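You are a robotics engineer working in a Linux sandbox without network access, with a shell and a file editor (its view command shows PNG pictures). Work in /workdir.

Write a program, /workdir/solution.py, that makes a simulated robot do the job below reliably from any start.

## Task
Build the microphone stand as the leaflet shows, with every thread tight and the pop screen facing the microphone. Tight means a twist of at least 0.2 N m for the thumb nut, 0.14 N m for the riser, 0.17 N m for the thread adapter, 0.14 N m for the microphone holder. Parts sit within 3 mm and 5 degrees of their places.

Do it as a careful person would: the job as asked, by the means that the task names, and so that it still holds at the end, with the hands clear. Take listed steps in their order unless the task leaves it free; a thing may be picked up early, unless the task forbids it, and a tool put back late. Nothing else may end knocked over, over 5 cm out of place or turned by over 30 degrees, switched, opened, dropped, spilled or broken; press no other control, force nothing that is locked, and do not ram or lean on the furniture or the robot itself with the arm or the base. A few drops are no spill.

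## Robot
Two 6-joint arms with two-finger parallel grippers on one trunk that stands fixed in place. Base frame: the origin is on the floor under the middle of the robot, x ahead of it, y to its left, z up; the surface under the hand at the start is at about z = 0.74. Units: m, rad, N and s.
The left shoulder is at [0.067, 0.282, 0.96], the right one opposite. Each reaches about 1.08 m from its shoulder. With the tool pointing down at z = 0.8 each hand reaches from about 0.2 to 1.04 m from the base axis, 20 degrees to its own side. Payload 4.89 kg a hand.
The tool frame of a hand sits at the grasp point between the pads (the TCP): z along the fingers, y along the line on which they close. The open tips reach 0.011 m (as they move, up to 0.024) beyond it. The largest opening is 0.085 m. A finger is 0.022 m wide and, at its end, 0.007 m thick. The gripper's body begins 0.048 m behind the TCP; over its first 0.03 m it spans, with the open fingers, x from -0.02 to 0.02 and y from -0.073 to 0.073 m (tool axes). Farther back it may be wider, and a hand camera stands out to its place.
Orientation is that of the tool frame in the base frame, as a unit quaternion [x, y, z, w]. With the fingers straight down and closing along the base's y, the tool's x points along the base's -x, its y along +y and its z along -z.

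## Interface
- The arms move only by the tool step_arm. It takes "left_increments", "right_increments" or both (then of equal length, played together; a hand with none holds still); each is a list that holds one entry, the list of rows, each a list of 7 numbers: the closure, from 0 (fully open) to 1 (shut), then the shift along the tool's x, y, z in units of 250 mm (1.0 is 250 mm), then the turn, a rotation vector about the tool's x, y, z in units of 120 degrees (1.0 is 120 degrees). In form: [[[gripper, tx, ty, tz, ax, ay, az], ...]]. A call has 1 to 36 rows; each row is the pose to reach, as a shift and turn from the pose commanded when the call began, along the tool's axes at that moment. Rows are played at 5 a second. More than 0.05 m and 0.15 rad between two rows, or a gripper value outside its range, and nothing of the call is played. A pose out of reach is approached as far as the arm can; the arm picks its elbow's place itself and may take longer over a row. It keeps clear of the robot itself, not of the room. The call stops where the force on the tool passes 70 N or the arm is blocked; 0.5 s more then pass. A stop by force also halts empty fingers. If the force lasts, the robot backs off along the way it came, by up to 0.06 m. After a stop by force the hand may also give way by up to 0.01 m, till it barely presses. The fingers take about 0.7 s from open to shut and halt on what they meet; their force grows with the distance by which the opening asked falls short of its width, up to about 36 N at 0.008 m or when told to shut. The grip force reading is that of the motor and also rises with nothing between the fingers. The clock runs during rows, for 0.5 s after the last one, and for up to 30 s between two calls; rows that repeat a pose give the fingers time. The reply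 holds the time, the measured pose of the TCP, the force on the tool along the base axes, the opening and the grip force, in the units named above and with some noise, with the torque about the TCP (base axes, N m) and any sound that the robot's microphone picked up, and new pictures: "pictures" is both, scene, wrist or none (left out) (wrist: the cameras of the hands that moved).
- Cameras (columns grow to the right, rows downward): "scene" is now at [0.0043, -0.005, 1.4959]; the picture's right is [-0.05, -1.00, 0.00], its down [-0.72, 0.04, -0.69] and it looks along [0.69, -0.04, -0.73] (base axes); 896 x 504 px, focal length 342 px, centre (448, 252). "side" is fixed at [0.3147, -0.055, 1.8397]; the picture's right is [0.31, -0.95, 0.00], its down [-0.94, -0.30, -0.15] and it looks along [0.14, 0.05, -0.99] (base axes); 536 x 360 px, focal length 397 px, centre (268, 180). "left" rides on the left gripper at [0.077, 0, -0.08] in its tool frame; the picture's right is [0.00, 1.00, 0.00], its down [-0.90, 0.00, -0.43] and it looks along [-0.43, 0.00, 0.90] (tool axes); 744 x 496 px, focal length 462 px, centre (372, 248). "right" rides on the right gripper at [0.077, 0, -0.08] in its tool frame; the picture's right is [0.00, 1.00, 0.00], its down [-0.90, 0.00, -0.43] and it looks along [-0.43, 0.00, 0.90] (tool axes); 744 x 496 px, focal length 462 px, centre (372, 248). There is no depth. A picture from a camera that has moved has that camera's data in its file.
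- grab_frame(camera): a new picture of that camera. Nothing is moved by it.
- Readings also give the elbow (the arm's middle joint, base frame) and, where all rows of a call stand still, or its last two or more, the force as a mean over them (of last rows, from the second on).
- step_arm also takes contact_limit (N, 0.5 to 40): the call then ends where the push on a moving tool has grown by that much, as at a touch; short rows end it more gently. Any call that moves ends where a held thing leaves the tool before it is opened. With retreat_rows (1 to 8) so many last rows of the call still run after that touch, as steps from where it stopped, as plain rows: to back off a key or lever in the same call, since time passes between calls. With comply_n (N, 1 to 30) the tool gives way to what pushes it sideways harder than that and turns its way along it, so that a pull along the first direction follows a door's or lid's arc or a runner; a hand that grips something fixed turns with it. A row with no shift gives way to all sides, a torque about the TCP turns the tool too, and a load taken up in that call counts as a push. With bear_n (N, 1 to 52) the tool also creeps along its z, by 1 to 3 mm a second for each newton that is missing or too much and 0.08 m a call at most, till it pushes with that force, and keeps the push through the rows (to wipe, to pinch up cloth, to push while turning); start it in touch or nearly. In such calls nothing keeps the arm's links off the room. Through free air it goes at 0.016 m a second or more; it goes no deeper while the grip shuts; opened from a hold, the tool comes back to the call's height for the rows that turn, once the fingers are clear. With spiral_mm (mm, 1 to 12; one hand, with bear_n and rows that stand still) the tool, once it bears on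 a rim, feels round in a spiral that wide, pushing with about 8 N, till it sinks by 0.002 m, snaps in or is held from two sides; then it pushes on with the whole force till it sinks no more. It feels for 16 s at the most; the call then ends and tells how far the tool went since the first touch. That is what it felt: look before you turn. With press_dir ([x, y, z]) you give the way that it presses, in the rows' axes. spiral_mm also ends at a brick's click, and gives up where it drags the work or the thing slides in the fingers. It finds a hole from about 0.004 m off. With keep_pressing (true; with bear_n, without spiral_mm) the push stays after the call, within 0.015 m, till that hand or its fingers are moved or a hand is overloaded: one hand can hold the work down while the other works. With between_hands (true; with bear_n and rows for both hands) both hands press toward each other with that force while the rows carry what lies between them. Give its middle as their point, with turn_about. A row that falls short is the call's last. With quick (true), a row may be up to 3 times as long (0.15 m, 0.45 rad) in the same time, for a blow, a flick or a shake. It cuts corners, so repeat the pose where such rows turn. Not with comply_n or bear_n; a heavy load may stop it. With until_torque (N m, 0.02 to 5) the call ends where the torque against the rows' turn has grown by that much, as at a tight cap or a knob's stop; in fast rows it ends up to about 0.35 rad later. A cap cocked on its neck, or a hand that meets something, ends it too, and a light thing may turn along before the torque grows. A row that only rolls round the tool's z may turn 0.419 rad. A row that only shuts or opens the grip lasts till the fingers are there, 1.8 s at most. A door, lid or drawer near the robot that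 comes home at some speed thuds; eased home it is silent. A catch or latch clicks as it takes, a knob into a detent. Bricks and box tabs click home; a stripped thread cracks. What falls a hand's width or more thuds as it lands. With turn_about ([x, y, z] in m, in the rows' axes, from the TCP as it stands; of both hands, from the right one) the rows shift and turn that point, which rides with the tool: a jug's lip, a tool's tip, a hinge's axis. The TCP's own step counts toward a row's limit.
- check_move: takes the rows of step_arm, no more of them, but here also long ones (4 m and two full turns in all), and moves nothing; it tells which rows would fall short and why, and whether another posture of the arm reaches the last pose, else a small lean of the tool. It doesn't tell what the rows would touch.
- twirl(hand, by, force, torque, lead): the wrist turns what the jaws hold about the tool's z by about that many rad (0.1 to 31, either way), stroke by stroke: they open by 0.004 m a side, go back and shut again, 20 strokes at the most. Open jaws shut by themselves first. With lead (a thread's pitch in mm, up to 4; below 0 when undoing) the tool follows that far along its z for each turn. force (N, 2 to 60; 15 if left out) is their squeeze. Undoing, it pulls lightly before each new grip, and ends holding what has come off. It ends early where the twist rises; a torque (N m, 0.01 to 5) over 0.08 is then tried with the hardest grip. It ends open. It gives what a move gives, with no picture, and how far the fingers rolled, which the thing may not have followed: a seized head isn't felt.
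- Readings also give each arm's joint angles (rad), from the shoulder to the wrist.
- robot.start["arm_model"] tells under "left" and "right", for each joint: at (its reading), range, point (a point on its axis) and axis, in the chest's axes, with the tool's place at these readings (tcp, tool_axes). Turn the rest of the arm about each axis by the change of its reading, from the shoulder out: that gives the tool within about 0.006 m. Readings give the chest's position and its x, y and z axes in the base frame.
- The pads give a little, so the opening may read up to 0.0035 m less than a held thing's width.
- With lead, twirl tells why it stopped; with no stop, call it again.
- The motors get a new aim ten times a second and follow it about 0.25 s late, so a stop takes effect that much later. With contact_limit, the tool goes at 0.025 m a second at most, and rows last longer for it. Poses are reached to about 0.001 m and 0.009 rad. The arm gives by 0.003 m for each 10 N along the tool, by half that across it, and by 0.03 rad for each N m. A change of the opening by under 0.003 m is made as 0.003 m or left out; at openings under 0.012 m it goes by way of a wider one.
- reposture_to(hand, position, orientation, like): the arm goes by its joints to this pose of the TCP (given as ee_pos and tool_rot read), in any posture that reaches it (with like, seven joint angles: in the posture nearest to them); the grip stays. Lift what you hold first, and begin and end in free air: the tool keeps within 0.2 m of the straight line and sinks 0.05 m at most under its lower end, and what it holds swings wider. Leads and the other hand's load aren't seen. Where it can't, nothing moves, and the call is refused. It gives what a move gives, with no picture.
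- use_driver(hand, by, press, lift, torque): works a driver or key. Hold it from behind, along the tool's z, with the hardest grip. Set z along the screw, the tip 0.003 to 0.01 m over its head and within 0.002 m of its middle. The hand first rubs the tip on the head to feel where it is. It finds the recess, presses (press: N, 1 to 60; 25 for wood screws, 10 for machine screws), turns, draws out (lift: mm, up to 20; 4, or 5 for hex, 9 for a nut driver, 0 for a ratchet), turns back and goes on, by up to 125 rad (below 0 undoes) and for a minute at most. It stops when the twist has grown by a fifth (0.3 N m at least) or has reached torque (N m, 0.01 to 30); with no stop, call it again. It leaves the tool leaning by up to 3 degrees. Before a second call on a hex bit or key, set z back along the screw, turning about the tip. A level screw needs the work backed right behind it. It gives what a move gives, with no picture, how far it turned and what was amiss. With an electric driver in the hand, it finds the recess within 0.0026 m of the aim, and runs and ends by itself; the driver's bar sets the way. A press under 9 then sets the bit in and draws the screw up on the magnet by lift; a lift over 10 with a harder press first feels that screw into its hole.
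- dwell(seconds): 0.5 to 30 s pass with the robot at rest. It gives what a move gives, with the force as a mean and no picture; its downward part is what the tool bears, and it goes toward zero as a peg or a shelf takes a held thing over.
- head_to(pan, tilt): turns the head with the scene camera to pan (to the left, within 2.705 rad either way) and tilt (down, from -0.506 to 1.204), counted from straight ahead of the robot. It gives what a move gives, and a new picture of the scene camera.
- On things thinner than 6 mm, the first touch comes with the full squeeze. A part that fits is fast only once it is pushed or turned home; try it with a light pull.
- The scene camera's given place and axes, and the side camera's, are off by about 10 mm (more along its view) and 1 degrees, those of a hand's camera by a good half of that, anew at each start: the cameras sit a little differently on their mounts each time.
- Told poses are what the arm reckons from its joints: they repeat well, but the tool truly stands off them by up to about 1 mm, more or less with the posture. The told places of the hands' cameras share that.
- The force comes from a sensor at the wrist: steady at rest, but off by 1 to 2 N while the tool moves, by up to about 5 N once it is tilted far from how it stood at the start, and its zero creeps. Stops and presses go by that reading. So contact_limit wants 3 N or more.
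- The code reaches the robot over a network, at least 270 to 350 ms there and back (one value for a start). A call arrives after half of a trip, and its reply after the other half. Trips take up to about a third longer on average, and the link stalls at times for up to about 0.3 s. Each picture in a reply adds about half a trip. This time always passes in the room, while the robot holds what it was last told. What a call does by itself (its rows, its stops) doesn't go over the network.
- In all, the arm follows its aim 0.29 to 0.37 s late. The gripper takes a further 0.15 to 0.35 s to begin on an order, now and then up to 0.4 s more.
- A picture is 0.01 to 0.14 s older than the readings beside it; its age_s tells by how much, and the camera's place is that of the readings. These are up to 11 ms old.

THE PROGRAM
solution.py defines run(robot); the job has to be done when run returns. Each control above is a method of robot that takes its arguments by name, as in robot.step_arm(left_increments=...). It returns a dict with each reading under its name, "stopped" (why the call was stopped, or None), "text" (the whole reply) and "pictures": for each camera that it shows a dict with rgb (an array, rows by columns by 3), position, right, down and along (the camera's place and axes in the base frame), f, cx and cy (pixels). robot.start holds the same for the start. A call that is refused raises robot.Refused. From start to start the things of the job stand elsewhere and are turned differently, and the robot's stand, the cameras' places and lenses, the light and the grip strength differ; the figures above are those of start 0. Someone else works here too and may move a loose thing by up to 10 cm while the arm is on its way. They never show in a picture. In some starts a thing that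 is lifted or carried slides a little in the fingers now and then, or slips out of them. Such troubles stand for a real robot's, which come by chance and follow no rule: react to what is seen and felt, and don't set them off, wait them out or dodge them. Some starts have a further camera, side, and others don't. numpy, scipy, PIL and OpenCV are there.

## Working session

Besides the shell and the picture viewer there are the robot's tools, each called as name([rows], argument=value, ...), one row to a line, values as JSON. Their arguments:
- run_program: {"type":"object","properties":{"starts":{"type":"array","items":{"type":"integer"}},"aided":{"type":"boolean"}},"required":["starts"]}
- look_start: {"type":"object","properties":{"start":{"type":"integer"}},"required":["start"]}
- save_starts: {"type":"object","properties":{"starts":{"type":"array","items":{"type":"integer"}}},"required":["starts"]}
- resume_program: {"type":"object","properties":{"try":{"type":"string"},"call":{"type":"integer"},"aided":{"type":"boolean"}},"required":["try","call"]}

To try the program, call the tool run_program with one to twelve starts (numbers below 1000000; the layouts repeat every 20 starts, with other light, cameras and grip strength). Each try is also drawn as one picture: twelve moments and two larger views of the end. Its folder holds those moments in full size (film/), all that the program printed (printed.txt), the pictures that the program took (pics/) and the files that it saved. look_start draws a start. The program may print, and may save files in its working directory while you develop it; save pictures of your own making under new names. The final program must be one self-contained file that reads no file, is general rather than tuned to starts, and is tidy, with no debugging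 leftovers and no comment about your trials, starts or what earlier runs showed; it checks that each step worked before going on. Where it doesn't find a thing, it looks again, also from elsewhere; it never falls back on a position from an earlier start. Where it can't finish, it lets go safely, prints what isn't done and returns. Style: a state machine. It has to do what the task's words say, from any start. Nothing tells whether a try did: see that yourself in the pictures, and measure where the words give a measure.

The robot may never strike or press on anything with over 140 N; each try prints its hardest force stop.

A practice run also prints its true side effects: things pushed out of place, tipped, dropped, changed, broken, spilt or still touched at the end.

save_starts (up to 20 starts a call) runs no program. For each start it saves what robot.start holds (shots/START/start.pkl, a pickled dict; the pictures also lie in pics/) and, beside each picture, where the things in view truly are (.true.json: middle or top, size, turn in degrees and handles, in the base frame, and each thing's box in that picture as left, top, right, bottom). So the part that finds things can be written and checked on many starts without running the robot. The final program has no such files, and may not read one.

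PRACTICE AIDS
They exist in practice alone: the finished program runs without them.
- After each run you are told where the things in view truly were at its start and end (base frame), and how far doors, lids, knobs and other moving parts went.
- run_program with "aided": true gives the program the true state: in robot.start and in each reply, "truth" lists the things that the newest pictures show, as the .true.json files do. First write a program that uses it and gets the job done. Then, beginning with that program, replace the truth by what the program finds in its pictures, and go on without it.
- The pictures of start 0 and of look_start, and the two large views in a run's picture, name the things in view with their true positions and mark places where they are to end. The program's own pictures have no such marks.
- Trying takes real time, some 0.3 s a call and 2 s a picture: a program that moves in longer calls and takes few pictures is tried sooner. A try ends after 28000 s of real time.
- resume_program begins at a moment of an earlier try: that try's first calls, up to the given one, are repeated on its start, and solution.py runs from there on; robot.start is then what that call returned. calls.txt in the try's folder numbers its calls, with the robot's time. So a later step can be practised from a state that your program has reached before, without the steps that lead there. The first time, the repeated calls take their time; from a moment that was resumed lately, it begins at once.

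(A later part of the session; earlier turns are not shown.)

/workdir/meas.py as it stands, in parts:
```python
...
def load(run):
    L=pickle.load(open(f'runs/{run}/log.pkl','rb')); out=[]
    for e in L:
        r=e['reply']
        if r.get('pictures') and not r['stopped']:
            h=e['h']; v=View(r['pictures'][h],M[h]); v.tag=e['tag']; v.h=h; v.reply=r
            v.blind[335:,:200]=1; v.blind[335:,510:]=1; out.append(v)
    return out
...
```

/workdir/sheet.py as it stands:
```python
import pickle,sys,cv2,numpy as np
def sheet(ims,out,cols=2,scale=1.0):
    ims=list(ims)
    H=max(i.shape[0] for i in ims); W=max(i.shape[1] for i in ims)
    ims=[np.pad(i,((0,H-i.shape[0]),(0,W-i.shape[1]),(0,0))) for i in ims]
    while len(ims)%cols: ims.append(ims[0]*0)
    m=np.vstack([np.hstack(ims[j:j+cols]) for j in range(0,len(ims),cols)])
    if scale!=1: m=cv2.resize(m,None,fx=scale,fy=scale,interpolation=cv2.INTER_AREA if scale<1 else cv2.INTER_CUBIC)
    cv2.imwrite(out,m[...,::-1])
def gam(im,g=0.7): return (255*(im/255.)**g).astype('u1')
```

run_program(starts=[1022,121,124,125,126,127,128,129,130,131,132,133])

```text
start 1022: the program ran to its end; ended at 2071 s after 363 calls; force stops 0; side effects: none; picture: runs/036_start1022/film.png
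truly, at the start (base frame, m): stand base middle [0.635, -0.029, 0.771], turned 97.0 degrees; three-armed plate middle [0.714, 0.206, 0.768], turned -79.0 degrees; rubber bush middle [0.51, 0.135, 0.755], turned -90.0 degrees; rubber bush middle [0.506, 0.368, 0.751], turned 99.0 degrees; load washer middle [0.51, 0.255, 0.758], turned -90.0 degrees; rubber bush middle [0.55, 0.158, 0.755], turned -34.0 degrees; rubber bush middle [0.609, 0.297, 0.755], turned 153.0 degrees; load washer middle [0.565, 0.255, 0.758], turned -90.0 degrees; rubber bush middle [0.62, 0.135, 0.755], turned -90.0 degrees; rubber bush middle [0.554, 0.329, 0.755], turned -56.0 degrees; load washer middle [0.62, 0.255, 0.758], turned -90.0 degrees; blue collar middle [0.527, -0.293, 0.758], turned -88.0 degrees; grey microphone middle [0.602, -0.291, 0.798], turned -88.0 degrees; blue windscreen middle [0.577, -0.375, 0.771], turned -55.0 degrees; pop screen middle [0.706, -0.257, 0.865], turned -88.0 degrees; thumb nut middle [0.58, 0.39, 0.747], turned -36.0 degrees
truly, at the end (base frame, m): stand base middle [0.635, -0.029, 0.771], turned 97.0 degrees; three-armed plate middle [0.642, -0.04, 0.786], turned -143.0 degrees; rubber bush middle [0.581, -0.035, 0.766], turned -69.0 degrees; rubber bush middle [0.667, -0.071, 0.784], turned -109.0 degrees; load washer middle [0.656, 0.022, 0.792], turned 154.0 degrees; rubber bush middle [0.667, -0.072, 0.766], turned 109.0 degrees; rubber bush middle [0.657, 0.021, 0.784], turned -21.0 degrees; load washer middle [0.667, -0.072, 0.792], turned 3.0 degrees; rubber bush middle [0.656, 0.021, 0.766], turned 172.0 degrees; rubber bush middle [0.581, -0.034, 0.784], turned -20.0 degrees; load washer middle [0.582, -0.035, 0.792], turned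 -101.0 degrees; blue collar middle [0.634, -0.029, 0.833], turned -73.0 degrees; grey microphone middle [0.634, -0.028, 0.917], turned -67.0 degrees; blue windscreen middle [0.634, -0.029, 0.959], turned -20.0 degrees; pop screen middle [0.694, -0.022, 0.876], turned -84.0 degrees; thumb nut middle [0.656, 0.021, 0.801], turned -142.0 degrees
the stand is built

start 121: the program ran to its end; ended at 2194 s after 378 calls; force stops 0; side effects: none; picture: runs/036_start121/film.png
truly, at the start (base frame, m): stand base middle [0.708, -0.035, 0.771], turned -162.0 degrees; three-armed plate middle [0.807, 0.261, 0.766], turned 177.0 degrees; rubber bush middle [0.558, 0.133, 0.755], turned -90.0 degrees; rubber bush middle [0.671, 0.203, 0.755], turned 88.0 degrees; load washer middle [0.558, 0.253, 0.758], turned -90.0 degrees; rubber bush middle [0.63, 0.195, 0.755], turned 51.0 degrees; rubber bush middle [0.702, 0.317, 0.755], turned -122.0 degrees; load washer middle [0.613, 0.254, 0.758], turned -90.0 degrees; rubber bush middle [0.691, 0.388, 0.746], turned -73.0 degrees; rubber bush middle [0.72, 0.134, 0.755], turned -136.0 degrees; load washer middle [0.668, 0.254, 0.758], turned -90.0 degrees; blue collar middle [0.57, -0.28, 0.758], turned -90.0 degrees; grey microphone middle [0.645, -0.28, 0.798], turned -90.0 degrees; blue windscreen middle [0.601, -0.373, 0.771], turned -130.0 degrees; pop screen middle [0.75, -0.25, 0.865], turned -90.0 degrees; thumb nut middle [0.559, 0.174, 0.757], turned -162.0 degrees
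truly, at the end (base frame, m): stand base middle [0.708, -0.034, 0.771], turned -162.0 degrees; three-armed plate middle [0.711, -0.047, 0.786], turned -162.0 degrees; rubber bush middle [0.655, -0.023, 0.784], turned -55.0 degrees; rubber bush middle [0.724, -0.085, 0.784], turned 113.0 degrees; load washer middle [0.725, -0.086, 0.792], turned 1.0 degrees; rubber bush middle [0.744, 0.006, 0.766], turned -99.0 degrees; rubber bush middle [0.725, -0.085, 0.766], turned -8.0 degrees; load washer middle [0.656, -0.023, 0.792], turned -121.0 degrees; rubber bush middle [0.745, 0.006, 0.784], turned 95.0 degrees; rubber bush middle [0.656, -0.023, 0.766], turned -149.0 degrees; load washer middle [0.745, 0.006, 0.792], turned 136.0 degrees; blue collar middle [0.708, -0.035, 0.833], turned -79.0 degrees; grey microphone middle [0.707, -0.034, 0.917], turned -57.0 degrees; blue windscreen middle [0.707, -0.035, 0.959], turned -98.0 degrees; pop screen middle [0.69, 0.023, 0.876], turned -162.0 degrees; thumb nut middle [0.725, -0.086, 0.801], turned 1.0 degrees
the stand is built

start 124: the program ran to its end; ended at 1779 s after 290 calls; force stops 0; side effects: none; picture: runs/036_start124/film.png
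truly, at the start (base frame, m): stand base middle [0.645, -0.023, 0.771], turned 105.0 degrees; three-armed plate middle [0.811, 0.2, 0.763], turned -79.0 degrees; rubber bush middle [0.639, 0.339, 0.755], turned -100.0 degrees; rubber bush middle [0.659, 0.388, 0.746], turned 73.0 degrees; load washer middle [0.61, 0.255, 0.758], turned -90.0 degrees; rubber bush middle [0.704, 0.304, 0.755], turned -55.0 degrees; rubber bush middle [0.649, 0.175, 0.755], turned -126.0 degrees; load washer middle [0.665, 0.255, 0.758], turned -90.0 degrees; rubber bush middle [0.72, 0.135, 0.755], turned -90.0 degrees; rubber bush middle [0.72, 0.19, 0.755], turned -90.0 degrees; load washer middle [0.72, 0.255, 0.758], turned -90.0 degrees; blue collar middle [0.628, -0.287, 0.758], turned -92.0 degrees; grey microphone middle [0.597, -0.369, 0.798], turned -122.0 degrees; blue windscreen middle [0.662, -0.362, 0.771], turned 91.0 degrees; pop screen middle [0.809, -0.263, 0.865], turned -92.0 degrees; thumb nut middle [0.6, 0.203, 0.756], turned -99.0 degrees
truly, at the end (base frame, m): stand base middle [0.645, -0.023, 0.771], turned 105.0 degrees; three-armed plate middle [0.654, -0.033, 0.786], turned -136.0 degrees; rubber bush middle [0.592, -0.037, 0.784], turned -174.0 degrees; rubber bush middle [0.682, -0.062, 0.784], turned 130.0 degrees; load washer middle [0.66, 0.029, 0.792], turned 134.0 degrees; rubber bush middle [0.683, -0.061, 0.766], turned 53.0 degrees; rubber bush middle [0.66, 0.029, 0.784], turned 116.0 degrees; load washer middle [0.592, -0.037, 0.792], turned -117.0 degrees; rubber bush middle [0.592, -0.037, 0.766], turned -74.0 degrees; rubber bush middle [0.659, 0.029, 0.766], turned 180.0 degrees; load washer middle [0.683, -0.062, 0.792], turned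 12.0 degrees; blue collar middle [0.645, -0.023, 0.832], turned -66.0 degrees; grey microphone middle [0.645, -0.023, 0.917], turned -92.0 degrees; blue windscreen middle [0.645, -0.023, 0.959], turned 122.0 degrees; pop screen middle [0.703, -0.008, 0.876], turned -75.0 degrees; thumb nut middle [0.593, -0.037, 0.801], turned -84.0 degrees
the stand is built

start 125: the program ran to its end; ended at 1996 s after 348 calls; force stops 0; side effects: none; picture: runs/036_start125/film.png
truly, at the start (base frame, m): stand base middle [0.573, -0.004, 0.771], turned -10.0 degrees; three-armed plate middle [0.772, 0.251, 0.769], turned 9.0 degrees; rubber bush middle [0.62, 0.415, 0.75], turned -21.0 degrees; rubber bush middle [0.554, 0.238, 0.755], turned -92.0 degrees; load washer middle [0.557, 0.303, 0.758], turned -92.0 degrees; rubber bush middle [0.607, 0.181, 0.755], turned -92.0 degrees; rubber bush middle [0.609, 0.236, 0.755], turned -92.0 degrees; load washer middle [0.612, 0.301, 0.758], turned -92.0 degrees; rubber bush middle [0.677, 0.209, 0.755], turned 90.0 degrees; rubber bush middle [0.668, 0.255, 0.755], turned 80.0 degrees; load washer middle [0.667, 0.299, 0.758], turned -92.0 degrees; blue collar middle [0.571, -0.234, 0.758], turned -86.0 degrees; grey microphone middle [0.646, -0.23, 0.798], turned -86.0 degrees; blue windscreen middle [0.743, -0.345, 0.768], turned -24.0 degrees; pop screen middle [0.749, -0.193, 0.865], turned -86.0 degrees; thumb nut middle [0.569, 0.439, 0.747], turned -103.0 degrees
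truly, at the end (base frame, m): stand base middle [0.573, -0.004, 0.771], turned -9.0 degrees; three-armed plate middle [0.576, 0.009, 0.786], turned -10.0 degrees; rubber bush middle [0.522, -0.023, 0.784], turned 28.0 degrees; rubber bush middle [0.582, 0.049, 0.766], turned -177.0 degrees; load washer middle [0.615, -0.038, 0.792], turned 35.0 degrees; rubber bush middle [0.615, -0.038, 0.766], turned 49.0 degrees; rubber bush middle [0.523, -0.023, 0.766], turned -56.0 degrees; load washer middle [0.582, 0.049, 0.792], turned -175.0 degrees; rubber bush middle [0.582, 0.049, 0.784], turned -69.0 degrees; rubber bush middle [0.615, -0.038, 0.784], turned 130.0 degrees; load washer middle [0.522, -0.023, 0.792], turned -30.0 degrees; blue collar middle [0.574, -0.004, 0.833], turned -72.0 degrees; grey microphone middle [0.574, -0.004, 0.917], turned -65.0 degrees; blue windscreen middle [0.573, -0.005, 0.959], turned 76.0 degrees; pop screen middle [0.563, -0.063, 0.876], turned -9.0 degrees; thumb nut middle [0.582, 0.049, 0.801], turned 172.0 degrees
set_down: the bush has slipped out of the fingers
the stand is built

start 126: the program ran to its end; ended at 1933 s after 331 calls; force stops 0; side effects: none; picture: runs/036_start126/film.png
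truly, at the start (base frame, m): stand base middle [0.657, -0.034, 0.771], turned -101.0 degrees; three-armed plate middle [0.798, 0.23, 0.77], turned -90.0 degrees; rubber bush middle [0.734, 0.144, 0.755], turned -19.0 degrees; rubber bush middle [0.61, 0.19, 0.755], turned -90.0 degrees; load washer middle [0.61, 0.255, 0.758], turned -90.0 degrees; rubber bush middle [0.665, 0.135, 0.755], turned -90.0 degrees; rubber bush middle [0.762, 0.33, 0.755], turned 21.0 degrees; load washer middle [0.665, 0.255, 0.758], turned -90.0 degrees; rubber bush middle [0.676, 0.18, 0.755], turned 58.0 degrees; rubber bush middle [0.72, 0.19, 0.755], turned -90.0 degrees; load washer middle [0.72, 0.255, 0.758], turned -90.0 degrees; blue collar middle [0.617, -0.301, 0.758], turned -87.0 degrees; grey microphone middle [0.668, -0.384, 0.798], turned 144.0 degrees; blue windscreen middle [0.777, -0.368, 0.771], turned 144.0 degrees; pop screen middle [0.796, -0.261, 0.865], turned -87.0 degrees; thumb nut middle [0.642, 0.382, 0.747], turned -84.0 degrees
truly, at the end (base frame, m): stand base middle [0.657, -0.033, 0.771], turned -101.0 degrees; three-armed plate middle [0.671, -0.036, 0.786], turned -101.0 degrees; rubber bush middle [0.709, -0.044, 0.784], turned 138.0 degrees; rubber bush middle [0.639, 0.017, 0.766], turned -176.0 degrees; load washer middle [0.71, -0.044, 0.792], turned 92.0 degrees; rubber bush middle [0.621, -0.074, 0.766], turned -69.0 degrees; rubber bush middle [0.64, 0.018, 0.784], turned -51.0 degrees; load washer middle [0.64, 0.018, 0.792], turned -164.0 degrees; rubber bush middle [0.709, -0.044, 0.766], turned -79.0 degrees; rubber bush middle [0.621, -0.074, 0.784], turned -28.0 degrees; load washer middle [0.621, -0.074, 0.792], turned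 -74.0 degrees; blue collar middle [0.657, -0.033, 0.833], turned -73.0 degrees; grey microphone middle [0.657, -0.033, 0.917], turned 178.0 degrees; blue windscreen middle [0.657, -0.034, 0.959], turned 178.0 degrees; pop screen middle [0.598, -0.022, 0.876], turned -101.0 degrees; thumb nut middle [0.639, 0.018, 0.801], turned 173.0 degrees
the stand is built

start 127: the program ran to its end; ended at 1839 s after 311 calls; force stops 0; side effects: none; picture: runs/036_start127/film.png
truly, at the start (base frame, m): stand base middle [0.572, -0.049, 0.771], turned -19.0 degrees; three-armed plate middle [0.626, 0.203, 0.763], turned -77.0 degrees; rubber bush middle [0.41, 0.135, 0.755], turned -90.0 degrees; rubber bush middle [0.41, 0.19, 0.755], turned -90.0 degrees; load washer middle [0.41, 0.255, 0.758], turned -90.0 degrees; rubber bush middle [0.577, 0.326, 0.755], turned -99.0 degrees; rubber bush middle [0.504, 0.213, 0.755], turned -81.0 degrees; load washer middle [0.465, 0.255, 0.758], turned -90.0 degrees; rubber bush middle [0.52, 0.135, 0.755], turned -90.0 degrees; rubber bush middle [0.448, 0.309, 0.755], turned -145.0 degrees; load washer middle [0.52, 0.255, 0.758], turned -90.0 degrees; blue collar middle [0.411, -0.294, 0.758], turned -91.0 degrees; grey microphone middle [0.539, -0.328, 0.798], turned -32.0 degrees; blue windscreen middle [0.459, -0.385, 0.771], turned -125.0 degrees; pop screen middle [0.591, -0.268, 0.865], turned -91.0 degrees; thumb nut middle [0.41, 0.376, 0.747], turned 153.0 degrees
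truly, at the end (base frame, m): stand base middle [0.571, -0.05, 0.771], turned -19.0 degrees; three-armed plate middle [0.581, -0.06, 0.786], turned -139.0 degrees; rubber bush middle [0.607, -0.091, 0.766], turned 54.0 degrees; rubber bush middle [0.589, 0.001, 0.766], turned 177.0 degrees; load washer middle [0.589, 0.001, 0.792], turned 176.0 degrees; rubber bush middle [0.607, -0.09, 0.784], turned 18.0 degrees; rubber bush middle [0.518, -0.059, 0.784], turned -11.0 degrees; load washer middle [0.607, -0.091, 0.792], turned 38.0 degrees; rubber bush middle [0.518, -0.06, 0.766], turned -66.0 degrees; rubber bush middle [0.589, 0.001, 0.784], turned 90.0 degrees; load washer middle [0.518, -0.06, 0.792], turned -107.0 degrees; blue collar middle [0.572, -0.05, 0.832], turned -65.0 degrees; grey microphone middle [0.572, -0.05, 0.917], turned -6.0 degrees; blue windscreen middle [0.571, -0.05, 0.959], turned -83.0 degrees; pop screen middle [0.552, -0.107, 0.876], turned -20.0 degrees; thumb nut middle [0.589, 0.001, 0.801], turned 37.0 degrees
the stand is built

start 128: the program ran to its end; ended at 2023 s after 354 calls; force stops 0; side effects: none; picture: runs/036_start128/film.png
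truly, at the start (base frame, m): stand base middle [0.5, 0.01, 0.771], turned 90.0 degrees; three-armed plate middle [0.717, 0.319, 0.76], turned -19.0 degrees; rubber bush middle [0.46, 0.185, 0.755], turned -90.0 degrees; rubber bush middle [0.615, 0.284, 0.755], turned -148.0 degrees; load washer middle [0.46, 0.305, 0.758], turned -90.0 degrees; rubber bush middle [0.561, 0.437, 0.746], turned -141.0 degrees; rubber bush middle [0.515, 0.24, 0.755], turned -90.0 degrees; load washer middle [0.515, 0.305, 0.758], turned -90.0 degrees; rubber bush middle [0.57, 0.185, 0.755], turned -90.0 degrees; rubber bush middle [0.57, 0.24, 0.755], turned -90.0 degrees; load washer middle [0.57, 0.305, 0.758], turned -90.0 degrees; blue collar middle [0.476, -0.232, 0.758], turned -87.0 degrees; grey microphone middle [0.521, -0.298, 0.798], turned -115.0 degrees; blue windscreen middle [0.591, -0.327, 0.771], turned 28.0 degrees; pop screen middle [0.654, -0.194, 0.865], turned -87.0 degrees; thumb nut middle [0.46, 0.37, 0.756], turned -90.0 degrees
truly, at the end (base frame, m): stand base middle [0.5, 0.011, 0.771], turned 90.0 degrees; three-armed plate middle [0.507, 0.022, 0.786], turned -30.0 degrees; rubber bush middle [0.527, -0.036, 0.766], turned 33.0 degrees; rubber bush middle [0.445, 0.011, 0.766], turned -147.0 degrees; load washer middle [0.527, -0.037, 0.792], turned -13.0 degrees; rubber bush middle [0.527, -0.036, 0.784], turned -97.0 degrees; rubber bush middle [0.446, 0.01, 0.784], turned -135.0 degrees; load washer middle [0.446, 0.01, 0.792], turned -118.0 degrees; rubber bush middle [0.526, 0.058, 0.766], turned 166.0 degrees; rubber bush middle [0.527, 0.057, 0.784], turned 166.0 degrees; load washer middle [0.526, 0.058, 0.792], turned 151.0 degrees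; blue collar middle [0.5, 0.011, 0.833], turned -64.0 degrees; grey microphone middle [0.5, 0.011, 0.917], turned -85.0 degrees; blue windscreen middle [0.5, 0.01, 0.959], turned 58.0 degrees; pop screen middle [0.56, 0.011, 0.876], turned -90.0 degrees; thumb nut middle [0.526, 0.058, 0.801], turned -136.0 degrees
the stand is built

start 129: the program ran to its end; ended at 1937 s after 429 calls; force stops 0; side effects: none; picture: runs/036_start129/film.png
truly, at the start (base frame, m): stand base middle [0.721, -0.032, 0.771], turned 17.0 degrees; three-armed plate middle [0.899, 0.23, 0.77], turned -90.0 degrees; rubber bush middle [0.874, 0.386, 0.746], turned -170.0 degrees; rubber bush middle [0.75, 0.152, 0.755], turned -25.0 degrees; load washer middle [0.71, 0.255, 0.758], turned -90.0 degrees; rubber bush middle [0.877, 0.324, 0.755], turned 89.0 degrees; rubber bush middle [0.753, 0.202, 0.755], turned -56.0 degrees; load washer middle [0.765, 0.255, 0.758], turned -90.0 degrees; rubber bush middle [0.863, 0.134, 0.755], turned 126.0 degrees; rubber bush middle [0.815, 0.211, 0.755], turned 88.0 degrees; load washer middle [0.82, 0.255, 0.758], turned -90.0 degrees; blue collar middle [0.72, -0.28, 0.758], turned -90.0 degrees; grey microphone middle [0.795, -0.28, 0.798], turned -90.0 degrees; blue windscreen middle [0.912, -0.349, 0.771], turned -81.0 degrees; pop screen middle [0.9, -0.25, 0.865], turned -90.0 degrees; thumb nut middle [0.8, 0.383, 0.747], turned 144.0 degrees
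truly, at the end (base frame, m): stand base middle [0.721, -0.032, 0.771], turned 17.0 degrees; three-armed plate middle [0.733, -0.035, 0.786], turned -104.0 degrees; rubber bush middle [0.684, -0.071, 0.784], turned -97.0 degrees; rubber bush middle [0.773, -0.044, 0.784], turned -158.0 degrees; load washer middle [0.684, -0.071, 0.792], turned -77.0 degrees; rubber bush middle [0.773, -0.045, 0.766], turned -108.0 degrees; rubber bush middle [0.705, 0.02, 0.784], turned -84.0 degrees; load washer middle [0.706, 0.021, 0.792], turned -168.0 degrees; rubber bush middle [0.705, 0.021, 0.766], turned 82.0 degrees; rubber bush middle [0.684, -0.071, 0.766], turned -169.0 degrees; load washer middle [0.773, -0.044, 0.792], turned 82.0 degrees; blue collar middle [0.72, -0.28, 0.758], turned -90.0 degrees; grey microphone middle [0.795, -0.28, 0.798], turned -90.0 degrees; blue windscreen middle [0.912, -0.349, 0.771], turned -81.0 degrees; pop screen middle [0.9, -0.25, 0.865], turned -90.0 degrees; thumb nut middle [0.904, 0.313, 0.756], turned -70.0 degrees
mount: the bush has slipped out of the fingers
mount: the nut has slipped out of the fingers
not mounted: nut, riser, collar, adapter, holder, microphone, windscreen, pop screen

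start 130: the program ran to its end; ended at 1857 s after 315 calls; force stops 0; side effects: none; picture: runs/036_start130/film.png
truly, at the start (base frame, m): stand base middle [0.561, -0.035, 0.771], turned 125.0 degrees; three-armed plate middle [0.699, 0.23, 0.77], turned -90.0 degrees; rubber bush middle [0.503, 0.155, 0.755], turned -171.0 degrees; rubber bush middle [0.582, 0.195, 0.755], turned -102.0 degrees; load washer middle [0.51, 0.255, 0.758], turned -90.0 degrees; rubber bush middle [0.565, 0.135, 0.755], turned -90.0 degrees; rubber bush middle [0.673, 0.14, 0.755], turned -163.0 degrees; load washer middle [0.565, 0.255, 0.758], turned -90.0 degrees; rubber bush middle [0.62, 0.135, 0.755], turned -90.0 degrees; rubber bush middle [0.551, 0.325, 0.755], turned -178.0 degrees; load washer middle [0.62, 0.255, 0.758], turned -90.0 degrees; blue collar middle [0.512, -0.306, 0.758], turned -86.0 degrees; grey microphone middle [0.67, -0.363, 0.798], turned 101.0 degrees; blue windscreen middle [0.59, -0.395, 0.771], turned 39.0 degrees; pop screen middle [0.69, -0.263, 0.865], turned -86.0 degrees; thumb nut middle [0.554, 0.372, 0.749], turned 72.0 degrees
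truly, at the end (base frame, m): stand base middle [0.561, -0.035, 0.771], turned 124.0 degrees; three-armed plate middle [0.573, -0.04, 0.786], turned -115.0 degrees; rubber bush middle [0.609, -0.058, 0.784], turned 59.0 degrees; rubber bush middle [0.557, 0.019, 0.784], turned 172.0 degrees; load washer middle [0.61, -0.058, 0.792], turned 94.0 degrees; rubber bush middle [0.516, -0.066, 0.766], turned -41.0 degrees; rubber bush middle [0.61, -0.058, 0.766], turned 35.0 degrees; load washer middle [0.557, 0.018, 0.792], turned -160.0 degrees; rubber bush middle [0.557, 0.019, 0.766], turned -160.0 degrees; rubber bush middle [0.516, -0.065, 0.784], turned -113.0 degrees; load washer middle [0.516, -0.066, 0.792], turned -70.0 degrees; blue collar middle [0.561, -0.035, 0.833], turned -56.0 degrees; grey microphone middle [0.561, -0.034, 0.917], turned 136.0 degrees; blue windscreen middle [0.56, -0.035, 0.959], turned 75.0 degrees; pop screen middle [0.61, -0.001, 0.876], turned -55.0 degrees; thumb nut middle [0.609, -0.058, 0.801], turned -92.0 degrees
the stand is built

start 131: the program ran to its end; ended at 2044 s after 346 calls; force stops 0; side effects: none; picture: runs/036_start131/film.png
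truly, at the start (base frame, m): stand base middle [0.695, -0.012, 0.771], turned -7.0 degrees; three-armed plate middle [0.803, 0.274, 0.763], turned 93.0 degrees; rubber bush middle [0.56, 0.135, 0.755], turned -90.0 degrees; rubber bush middle [0.702, 0.137, 0.755], turned -79.0 degrees; load washer middle [0.56, 0.255, 0.758], turned -90.0 degrees; rubber bush middle [0.641, 0.324, 0.755], turned 141.0 degrees; rubber bush middle [0.687, 0.204, 0.755], turned -176.0 degrees; load washer middle [0.615, 0.255, 0.758], turned -90.0 degrees; rubber bush middle [0.572, 0.386, 0.746], turned -44.0 degrees; rubber bush middle [0.654, 0.146, 0.755], turned -85.0 degrees; load washer middle [0.67, 0.255, 0.758], turned -90.0 degrees; blue collar middle [0.577, -0.276, 0.758], turned -92.0 degrees; grey microphone middle [0.748, -0.326, 0.798], turned -85.0 degrees; blue windscreen middle [0.686, -0.402, 0.768], turned 68.0 degrees; pop screen middle [0.758, -0.252, 0.865], turned -92.0 degrees; thumb nut middle [0.56, 0.32, 0.756], turned -90.0 degrees
truly, at the end (base frame, m): stand base middle [0.694, -0.012, 0.771], turned -7.0 degrees; three-armed plate middle [0.682, -0.018, 0.786], turned 113.0 degrees; rubber bush middle [0.737, -0.045, 0.766], turned 67.0 degrees; rubber bush middle [0.701, 0.042, 0.766], turned -163.0 degrees; load washer middle [0.701, 0.041, 0.792], turned 170.0 degrees; rubber bush middle [0.738, -0.045, 0.784], turned -77.0 degrees; rubber bush middle [0.644, -0.034, 0.784], turned -160.0 degrees; load washer middle [0.645, -0.033, 0.792], turned -101.0 degrees; rubber bush middle [0.701, 0.042, 0.784], turned 160.0 degrees; rubber bush middle [0.645, -0.033, 0.766], turned -49.0 degrees; load washer middle [0.737, -0.045, 0.792], turned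 4.0 degrees; blue collar middle [0.694, -0.012, 0.832], turned -77.0 degrees; grey microphone middle [0.694, -0.012, 0.917], turned -59.0 degrees; blue windscreen middle [0.694, -0.013, 0.959], turned 180.0 degrees; pop screen middle [0.687, -0.072, 0.876], turned -7.0 degrees; thumb nut middle [0.738, -0.045, 0.801], turned 19.0 degrees
the stand is built

start 132: the program ran to its end; ended at 1939 s after 314 calls; force stops 0; side effects: none; picture: runs/036_start132/film.png
truly, at the start (base frame, m): stand base middle [0.562, -0.033, 0.771], turned 115.0 degrees; three-armed plate middle [0.643, 0.162, 0.763], turned 112.0 degrees; rubber bush middle [0.472, 0.199, 0.755], turned -119.0 degrees; rubber bush middle [0.595, 0.384, 0.746], turned 1.0 degrees; load washer middle [0.46, 0.255, 0.758], turned -90.0 degrees; rubber bush middle [0.637, 0.383, 0.746], turned -115.0 degrees; rubber bush middle [0.49, 0.324, 0.755], turned 75.0 degrees; load washer middle [0.515, 0.255, 0.758], turned -90.0 degrees; rubber bush middle [0.453, 0.291, 0.755], turned -174.0 degrees; rubber bush middle [0.508, 0.149, 0.755], turned 88.0 degrees; load washer middle [0.57, 0.255, 0.758], turned -90.0 degrees; blue collar middle [0.478, -0.279, 0.758], turned -90.0 degrees; grey microphone middle [0.538, -0.336, 0.798], turned 146.0 degrees; blue windscreen middle [0.614, -0.381, 0.771], turned 149.0 degrees; pop screen middle [0.658, -0.25, 0.865], turned -90.0 degrees; thumb nut middle [0.468, 0.389, 0.747], turned 69.0 degrees
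truly, at the end (base frame, m): stand base middle [0.562, -0.033, 0.771], turned 115.0 degrees; three-armed plate middle [0.549, -0.039, 0.786], turned 115.0 degrees; rubber bush middle [0.513, -0.056, 0.766], turned -123.0 degrees; rubber bush middle [0.513, -0.056, 0.784], turned -50.0 degrees; load washer middle [0.567, 0.021, 0.792], turned -170.0 degrees; rubber bush middle [0.606, -0.064, 0.784], turned -77.0 degrees; rubber bush middle [0.567, 0.021, 0.766], turned -34.0 degrees; load washer middle [0.513, -0.056, 0.792], turned -79.0 degrees; rubber bush middle [0.567, 0.02, 0.784], turned 161.0 degrees; rubber bush middle [0.606, -0.064, 0.766], turned -86.0 degrees; load washer middle [0.606, -0.064, 0.792], turned 24.0 degrees; blue collar middle [0.562, -0.033, 0.833], turned -70.0 degrees; grey microphone middle [0.562, -0.033, 0.917], turned -174.0 degrees; blue windscreen middle [0.561, -0.033, 0.959], turned -170.0 degrees; pop screen middle [0.616, -0.007, 0.876], turned -65.0 degrees; thumb nut middle [0.606, -0.064, 0.801], turned 105.0 degrees
the stand is built

start 133: the program ran to its end; ended at 2307 s after 408 calls; force stops 0; side effects: none; picture: runs/036_start133/film.png
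truly, at the start (base frame, m): stand base middle [0.711, 0.016, 0.771], turned 98.0 degrees; three-armed plate middle [0.749, 0.28, 0.77], turned -90.0 degrees; rubber bush middle [0.711, 0.37, 0.755], turned 177.0 degrees; rubber bush middle [0.654, 0.432, 0.746], turned 73.0 degrees; load washer middle [0.56, 0.305, 0.758], turned -90.0 degrees; rubber bush middle [0.561, 0.185, 0.755], turned -18.0 degrees; rubber bush middle [0.696, 0.439, 0.746], turned 178.0 degrees; load washer middle [0.615, 0.305, 0.758], turned -90.0 degrees; rubber bush middle [0.723, 0.18, 0.755], turned 166.0 degrees; rubber bush middle [0.67, 0.24, 0.755], turned -90.0 degrees; load washer middle [0.67, 0.305, 0.758], turned -90.0 degrees; blue collar middle [0.574, -0.245, 0.758], turned -91.0 degrees; grey microphone middle [0.64, -0.294, 0.798], turned 161.0 degrees; blue windscreen middle [0.73, -0.323, 0.771], turned 64.0 degrees; pop screen middle [0.754, -0.219, 0.865], turned -91.0 degrees; thumb nut middle [0.61, 0.422, 0.749], turned 25.0 degrees
truly, at the end (base frame, m): stand base middle [0.71, 0.016, 0.771], turned 98.0 degrees; three-armed plate middle [0.719, 0.005, 0.786], turned -142.0 degrees; rubber bush middle [0.657, 0.009, 0.766], turned 147.0 degrees; rubber bush middle [0.744, -0.026, 0.784], turned 128.0 degrees; load washer middle [0.731, 0.067, 0.792], turned 127.0 degrees; rubber bush middle [0.73, 0.067, 0.784], turned -67.0 degrees; rubber bush middle [0.657, 0.009, 0.784], turned -140.0 degrees; load washer middle [0.744, -0.026, 0.792], turned -31.0 degrees; rubber bush middle [0.744, -0.027, 0.766], turned -67.0 degrees; rubber bush middle [0.731, 0.066, 0.766], turned 158.0 degrees; load washer middle [0.657, 0.008, 0.792], turned -101.0 degrees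; blue collar middle [0.71, 0.016, 0.832], turned -70.0 degrees; grey microphone middle [0.71, 0.016, 0.917], turned -176.0 degrees; blue windscreen middle [0.71, 0.015, 0.959], turned 86.0 degrees; pop screen middle [0.77, 0.025, 0.876], turned -82.0 degrees; thumb nut middle [0.744, -0.026, 0.801], turned 72.0 degrees
mount: the bush has slipped out of the fingers
pick: the bush isn't where it was seen
mount: the bush has slipped out of the fingers
pick: the fingers didn't close on the collar
pick: the adapter has slipped out of the fingers
the stand is built
```

```bash
cd /workdir && cmp solution.py final_v8.py && ls runs/036_start129 && cat runs/036_start129/printed.txt && ls runs/036_start129/pics | wc -l && sed -n '205,432p' runs/036_start129/calls.txt | cut -c1-110 | awk 'NR<6 || NR%12==0'; cat t50.py
```

```text
calls.txt
film
film.png
pics
printed.txt
solution.py
mount: the bush has slipped out of the fingers
mount: the nut has slipped out of the fingers
not mounted: nut, riser, collar, adapter, holder, microphone, windscreen, pop screen
280
205 945.4 s step_arm
206 1009.9 s twirl
207 1074.4 s twirl
208 1109.8 s twirl
209 1112.2 s step_arm
216 1145.0 s step_arm
228 1193.0 s step_arm
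240 1230.1 s step_arm
252 1276.4 s step_arm
264 1323.7 s step_arm
276 1370.8 s step_arm
288 1408.2 s step_arm
300 1452.7 s step_arm
312 1502.2 s step_arm
324 1549.8 s step_arm
336 1586.5 s step_arm
348 1631.3 s step_arm
360 1679.2 s step_arm
372 1727.0 s step_arm
384 1765.1 s step_arm
396 1810.7 s step_arm
408 1860.5 s step_arm
420 1907.7 s step_arm
import sys,glob,os,cv2
from sheet import *
run,a,b=sys.argv[1],int(sys.argv[2]),int(sys.argv[3]); sc=float(sys.argv[4]) if len(sys.argv)>4 else .4
ims=[]
for f in sorted(glob.glob(f'runs/{run}/pics/*.png')):
    n=os.path.basename(f)[:-4]
    if a<=int(n.split('_')[0])<=b:
        im=np.ascontiguousarray(gam(cv2.imread(f)[::-1,::-1,::-1])); cv2.putText(im,n,(10,480),0,1.4,(0,255,0),3); ims.append(im)
sheet(ims,'v.png',cols=int(sys.argv[5]) if len(sys.argv)>5 else 5,scale=sc); print(len(ims))
```

View /workdir/runs/036_start129/film.png

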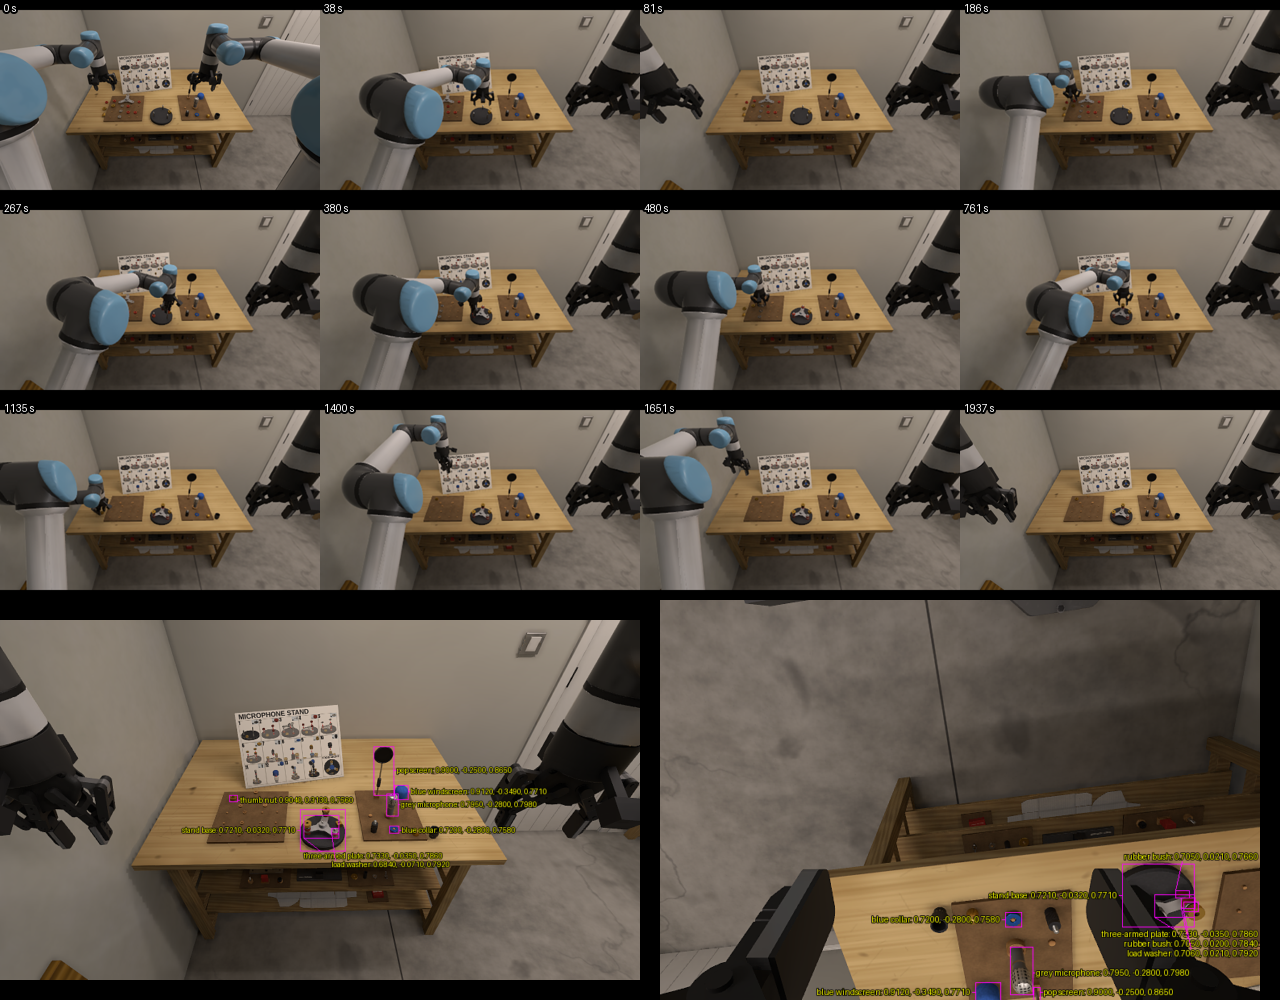

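```bash
cd /workdir && ls runs/036_start129/pics | grep png | tr '\n' ' ' | cut -c1-2400; echo; python3 - <<'E'
import json,glob,os,numpy as np
for f in sorted(glob.glob('/workdir/runs/036_start129/pics/*.json'))[62:110]:
    d=json.load(open(f)); print(os.path.basename(f),np.round(d['position'],3),np.round(d['along'],2), d.get('t',''))
E
```

```text
000_left.png 000_right.png 000_scene.png 000_side.png 001_left.png 002_left.png 005_right.png 007_right.png 010_left.png 012_left.png 014_left.png 016_left.png 020_right.png 021_right.png 023_right.png 025_right.png 029_right.png 031_right.png 032_right.png 036_left.png 037_left.png 039_left.png 043_left.png 050_left.png 055_left.png 058_left.png 062_left.png 067_left.png 068_left.png 073_left.png 078_left.png 082_left.png 086_left.png 091_left.png 095_left.png 099_left.png 104_left.png 105_left.png 110_left.png 115_left.png 116_left.png 121_left.png 126_left.png 127_left.png 128_left.png 132_left.png 136_left.png 141_left.png 144_left.png 150_left.png 156_left.png 158_left.png 162_left.png 168_left.png 169_left.png 174_left.png 179_left.png 182_left.png 187_left.png 200_left.png 203_left.png 208_left.png 213_left.png 214_left.png 215_left.png 219_left.png 223_left.png 231_left.png 232_left.png 234_left.png 237_left.png 241_left.png 254_left.png 257_left.png 262_left.png 269_left.png 270_left.png 271_left.png 274_left.png 279_left.png 286_left.png 287_left.png 288_left.png 291_left.png 296_left.png 303_left.png 304_left.png 305_left.png 308_left.png 312_left.png 320_left.png 321_left.png 322_left.png 325_left.png 329_left.png 337_left.png 338_left.png 339_left.png 342_left.png 346_left.png 353_left.png 354_left.png 355_left.png 359_left.png 363_left.png 370_left.png 371_left.png 372_left.png 375_left.png 379_left.png 387_left.png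 388_left.png 389_left.png 392_left.png 396_left.png 403_left.png 404_left.png 405_left.png 409_left.png 413_left.png 420_left.png 421_left.png 422_left.png 425_left.png 429_left.png 437_left.png 438_left.png 439_left.png 442_left.png 446_left.png 453_left.png 454_left.png 455_left.png 459_left.png 463_left.png 470_left.png 471_left.png 472_left.png 475_left.png 479_left.png 

213_left.json [0.925 0.254 1.12 ] [-0.34  0.26 -0.9 ] 
214_left.json [0.746 0.194 1.12 ] [ 0.12  0.41 -0.9 ] 
215_left.json [0.602 0.377 1.12 ] [ 0.41 -0.13 -0.9 ] 
219_left.json [0.715 0.414 0.905] [ 0.13 -0.18 -0.98] 
223_left.json [0.847 0.184 0.909] [ 0.11  0.55 -0.83] 
231_left.json [0.842 0.049 1.12 ] [-0.06  0.43 -0.9 ] 
232_left.json [0.702 0.166 1.12 ] [ 0.4   0.16 -0.9 ] 
234_left.json [0.792 0.383 1.12 ] [ 0.16 -0.4  -0.9 ] 
237_left.json [0.78  0.236 0.887] [ 0.43 -0.04 -0.9 ] 
241_left.json [0.631 0.046 0.928] [ 0.41 -0.14 -0.9 ] 
254_left.json [0.64  0.058 0.942] [ 0.36 -0.21 -0.91] 
257_left.json [0.712 0.306 0.864] [ 0.29  0.5  -0.81] 
262_left.json [0.808 0.312 0.87 ] [ 0.58  0.   -0.81] 
269_left.json [0.914 0.137 1.12 ] [-0.31  0.31 -0.9 ] 
270_left.json [0.847 0.155 1.12 ] [ 0.14  0.4  -0.9 ] 
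271_left.json [0.743 0.363 1.119] [ 0.41 -0.14 -0.9 ] 
274_left.json [0.825 0.303 0.886] [ 0.43  0.05 -0.9 ] 
279_left.json [0.825 0.311 0.885] [ 0.43  0.01 -0.9 ] 
286_left.json [0.866 0.111 1.119] [-0.09  0.42 -0.9 ] 
287_left.json [0.754 0.235 1.12 ] [ 0.38  0.19 -0.9 ] 
288_left.json [0.757 0.423 1.12 ] [ 0.19 -0.39 -0.9 ] 
291_left.json [0.827 0.297 0.887] [ 0.42  0.08 -0.91] 
296_left.json [0.824 0.312 0.884] [ 0.43 -0.01 -0.9 ] 
303_left.json [0.914 0.138 1.12 ] [-0.3   0.31 -0.9 ] 
304_left.json [0.847 0.154 1.12 ] [ 0.14  0.4  -0.9 ] 
305_left.json [0.744 0.364 1.12 ] [ 0.41 -0.14 -0.9 ] 
308_left.json [0.825 0.308 0.887] [ 0.43  0.02 -0.9 ] 
312_left.json [0.825 0.311 0.884] [ 0.44  0.01 -0.9 ] 
320_left.json [0.866 0.11  1.119] [-0.09  0.43 -0.9 ] 
321_left.json [0.754 0.234 1.12 ] [ 0.38  0.2  -0.9 ] 
322_left.json [0.758 0.424 1.12 ] [ 0.19 -0.39 -0.9 ] 
325_left.json [0.825 0.318 0.887] [ 0.42 -0.03 -0.91] 
329_left.json [0.827 0.313 0.884] [ 0.43 -0.   -0.9 ] 
337_left.json [0.915 0.139 1.12 ] [-0.3  0.3 -0.9] 
338_left.json [0.847 0.155 1.12 ] [ 0.14  0.41 -0.9 ] 
339_left.json [0.743 0.364 1.12 ] [ 0.41 -0.14 -0.9 ] 
342_left.json [0.825 0.306 0.887] [ 0.44  0.04 -0.9 ] 
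346_left.json [0.826 0.312 0.884] [ 0.43  0.   -0.9 ] 
353_left.json [0.866 0.112 1.119] [-0.09  0.42 -0.9 ] 
354_left.json [0.754 0.235 1.12 ] [ 0.38  0.2  -0.9 ] 
355_left.json [0.758 0.425 1.121] [ 0.19 -0.39 -0.9 ] 
359_left.json [0.825 0.319 0.887] [ 0.43 -0.03 -0.9 ] 
363_left.json [0.824 0.313 0.884] [ 0.44  0.   -0.9 ] 
370_left.json [0.913 0.139 1.121] [-0.3  0.3 -0.9] 
371_left.json [0.847 0.156 1.12 ] [ 0.14  0.4  -0.9 ] 
372_left.json [0.744 0.364 1.12 ] [ 0.41 -0.13 -0.9 ] 
375_left.json [0.825 0.312 0.888] [ 0.42  0.   -0.91] 
379_left.json [0.826 0.313 0.884] [ 0.43 -0.   -0.9 ] 
```

```bash
cd /workdir && python3 t50.py 036_start129 213 312 .42 5
```

```text
28
```

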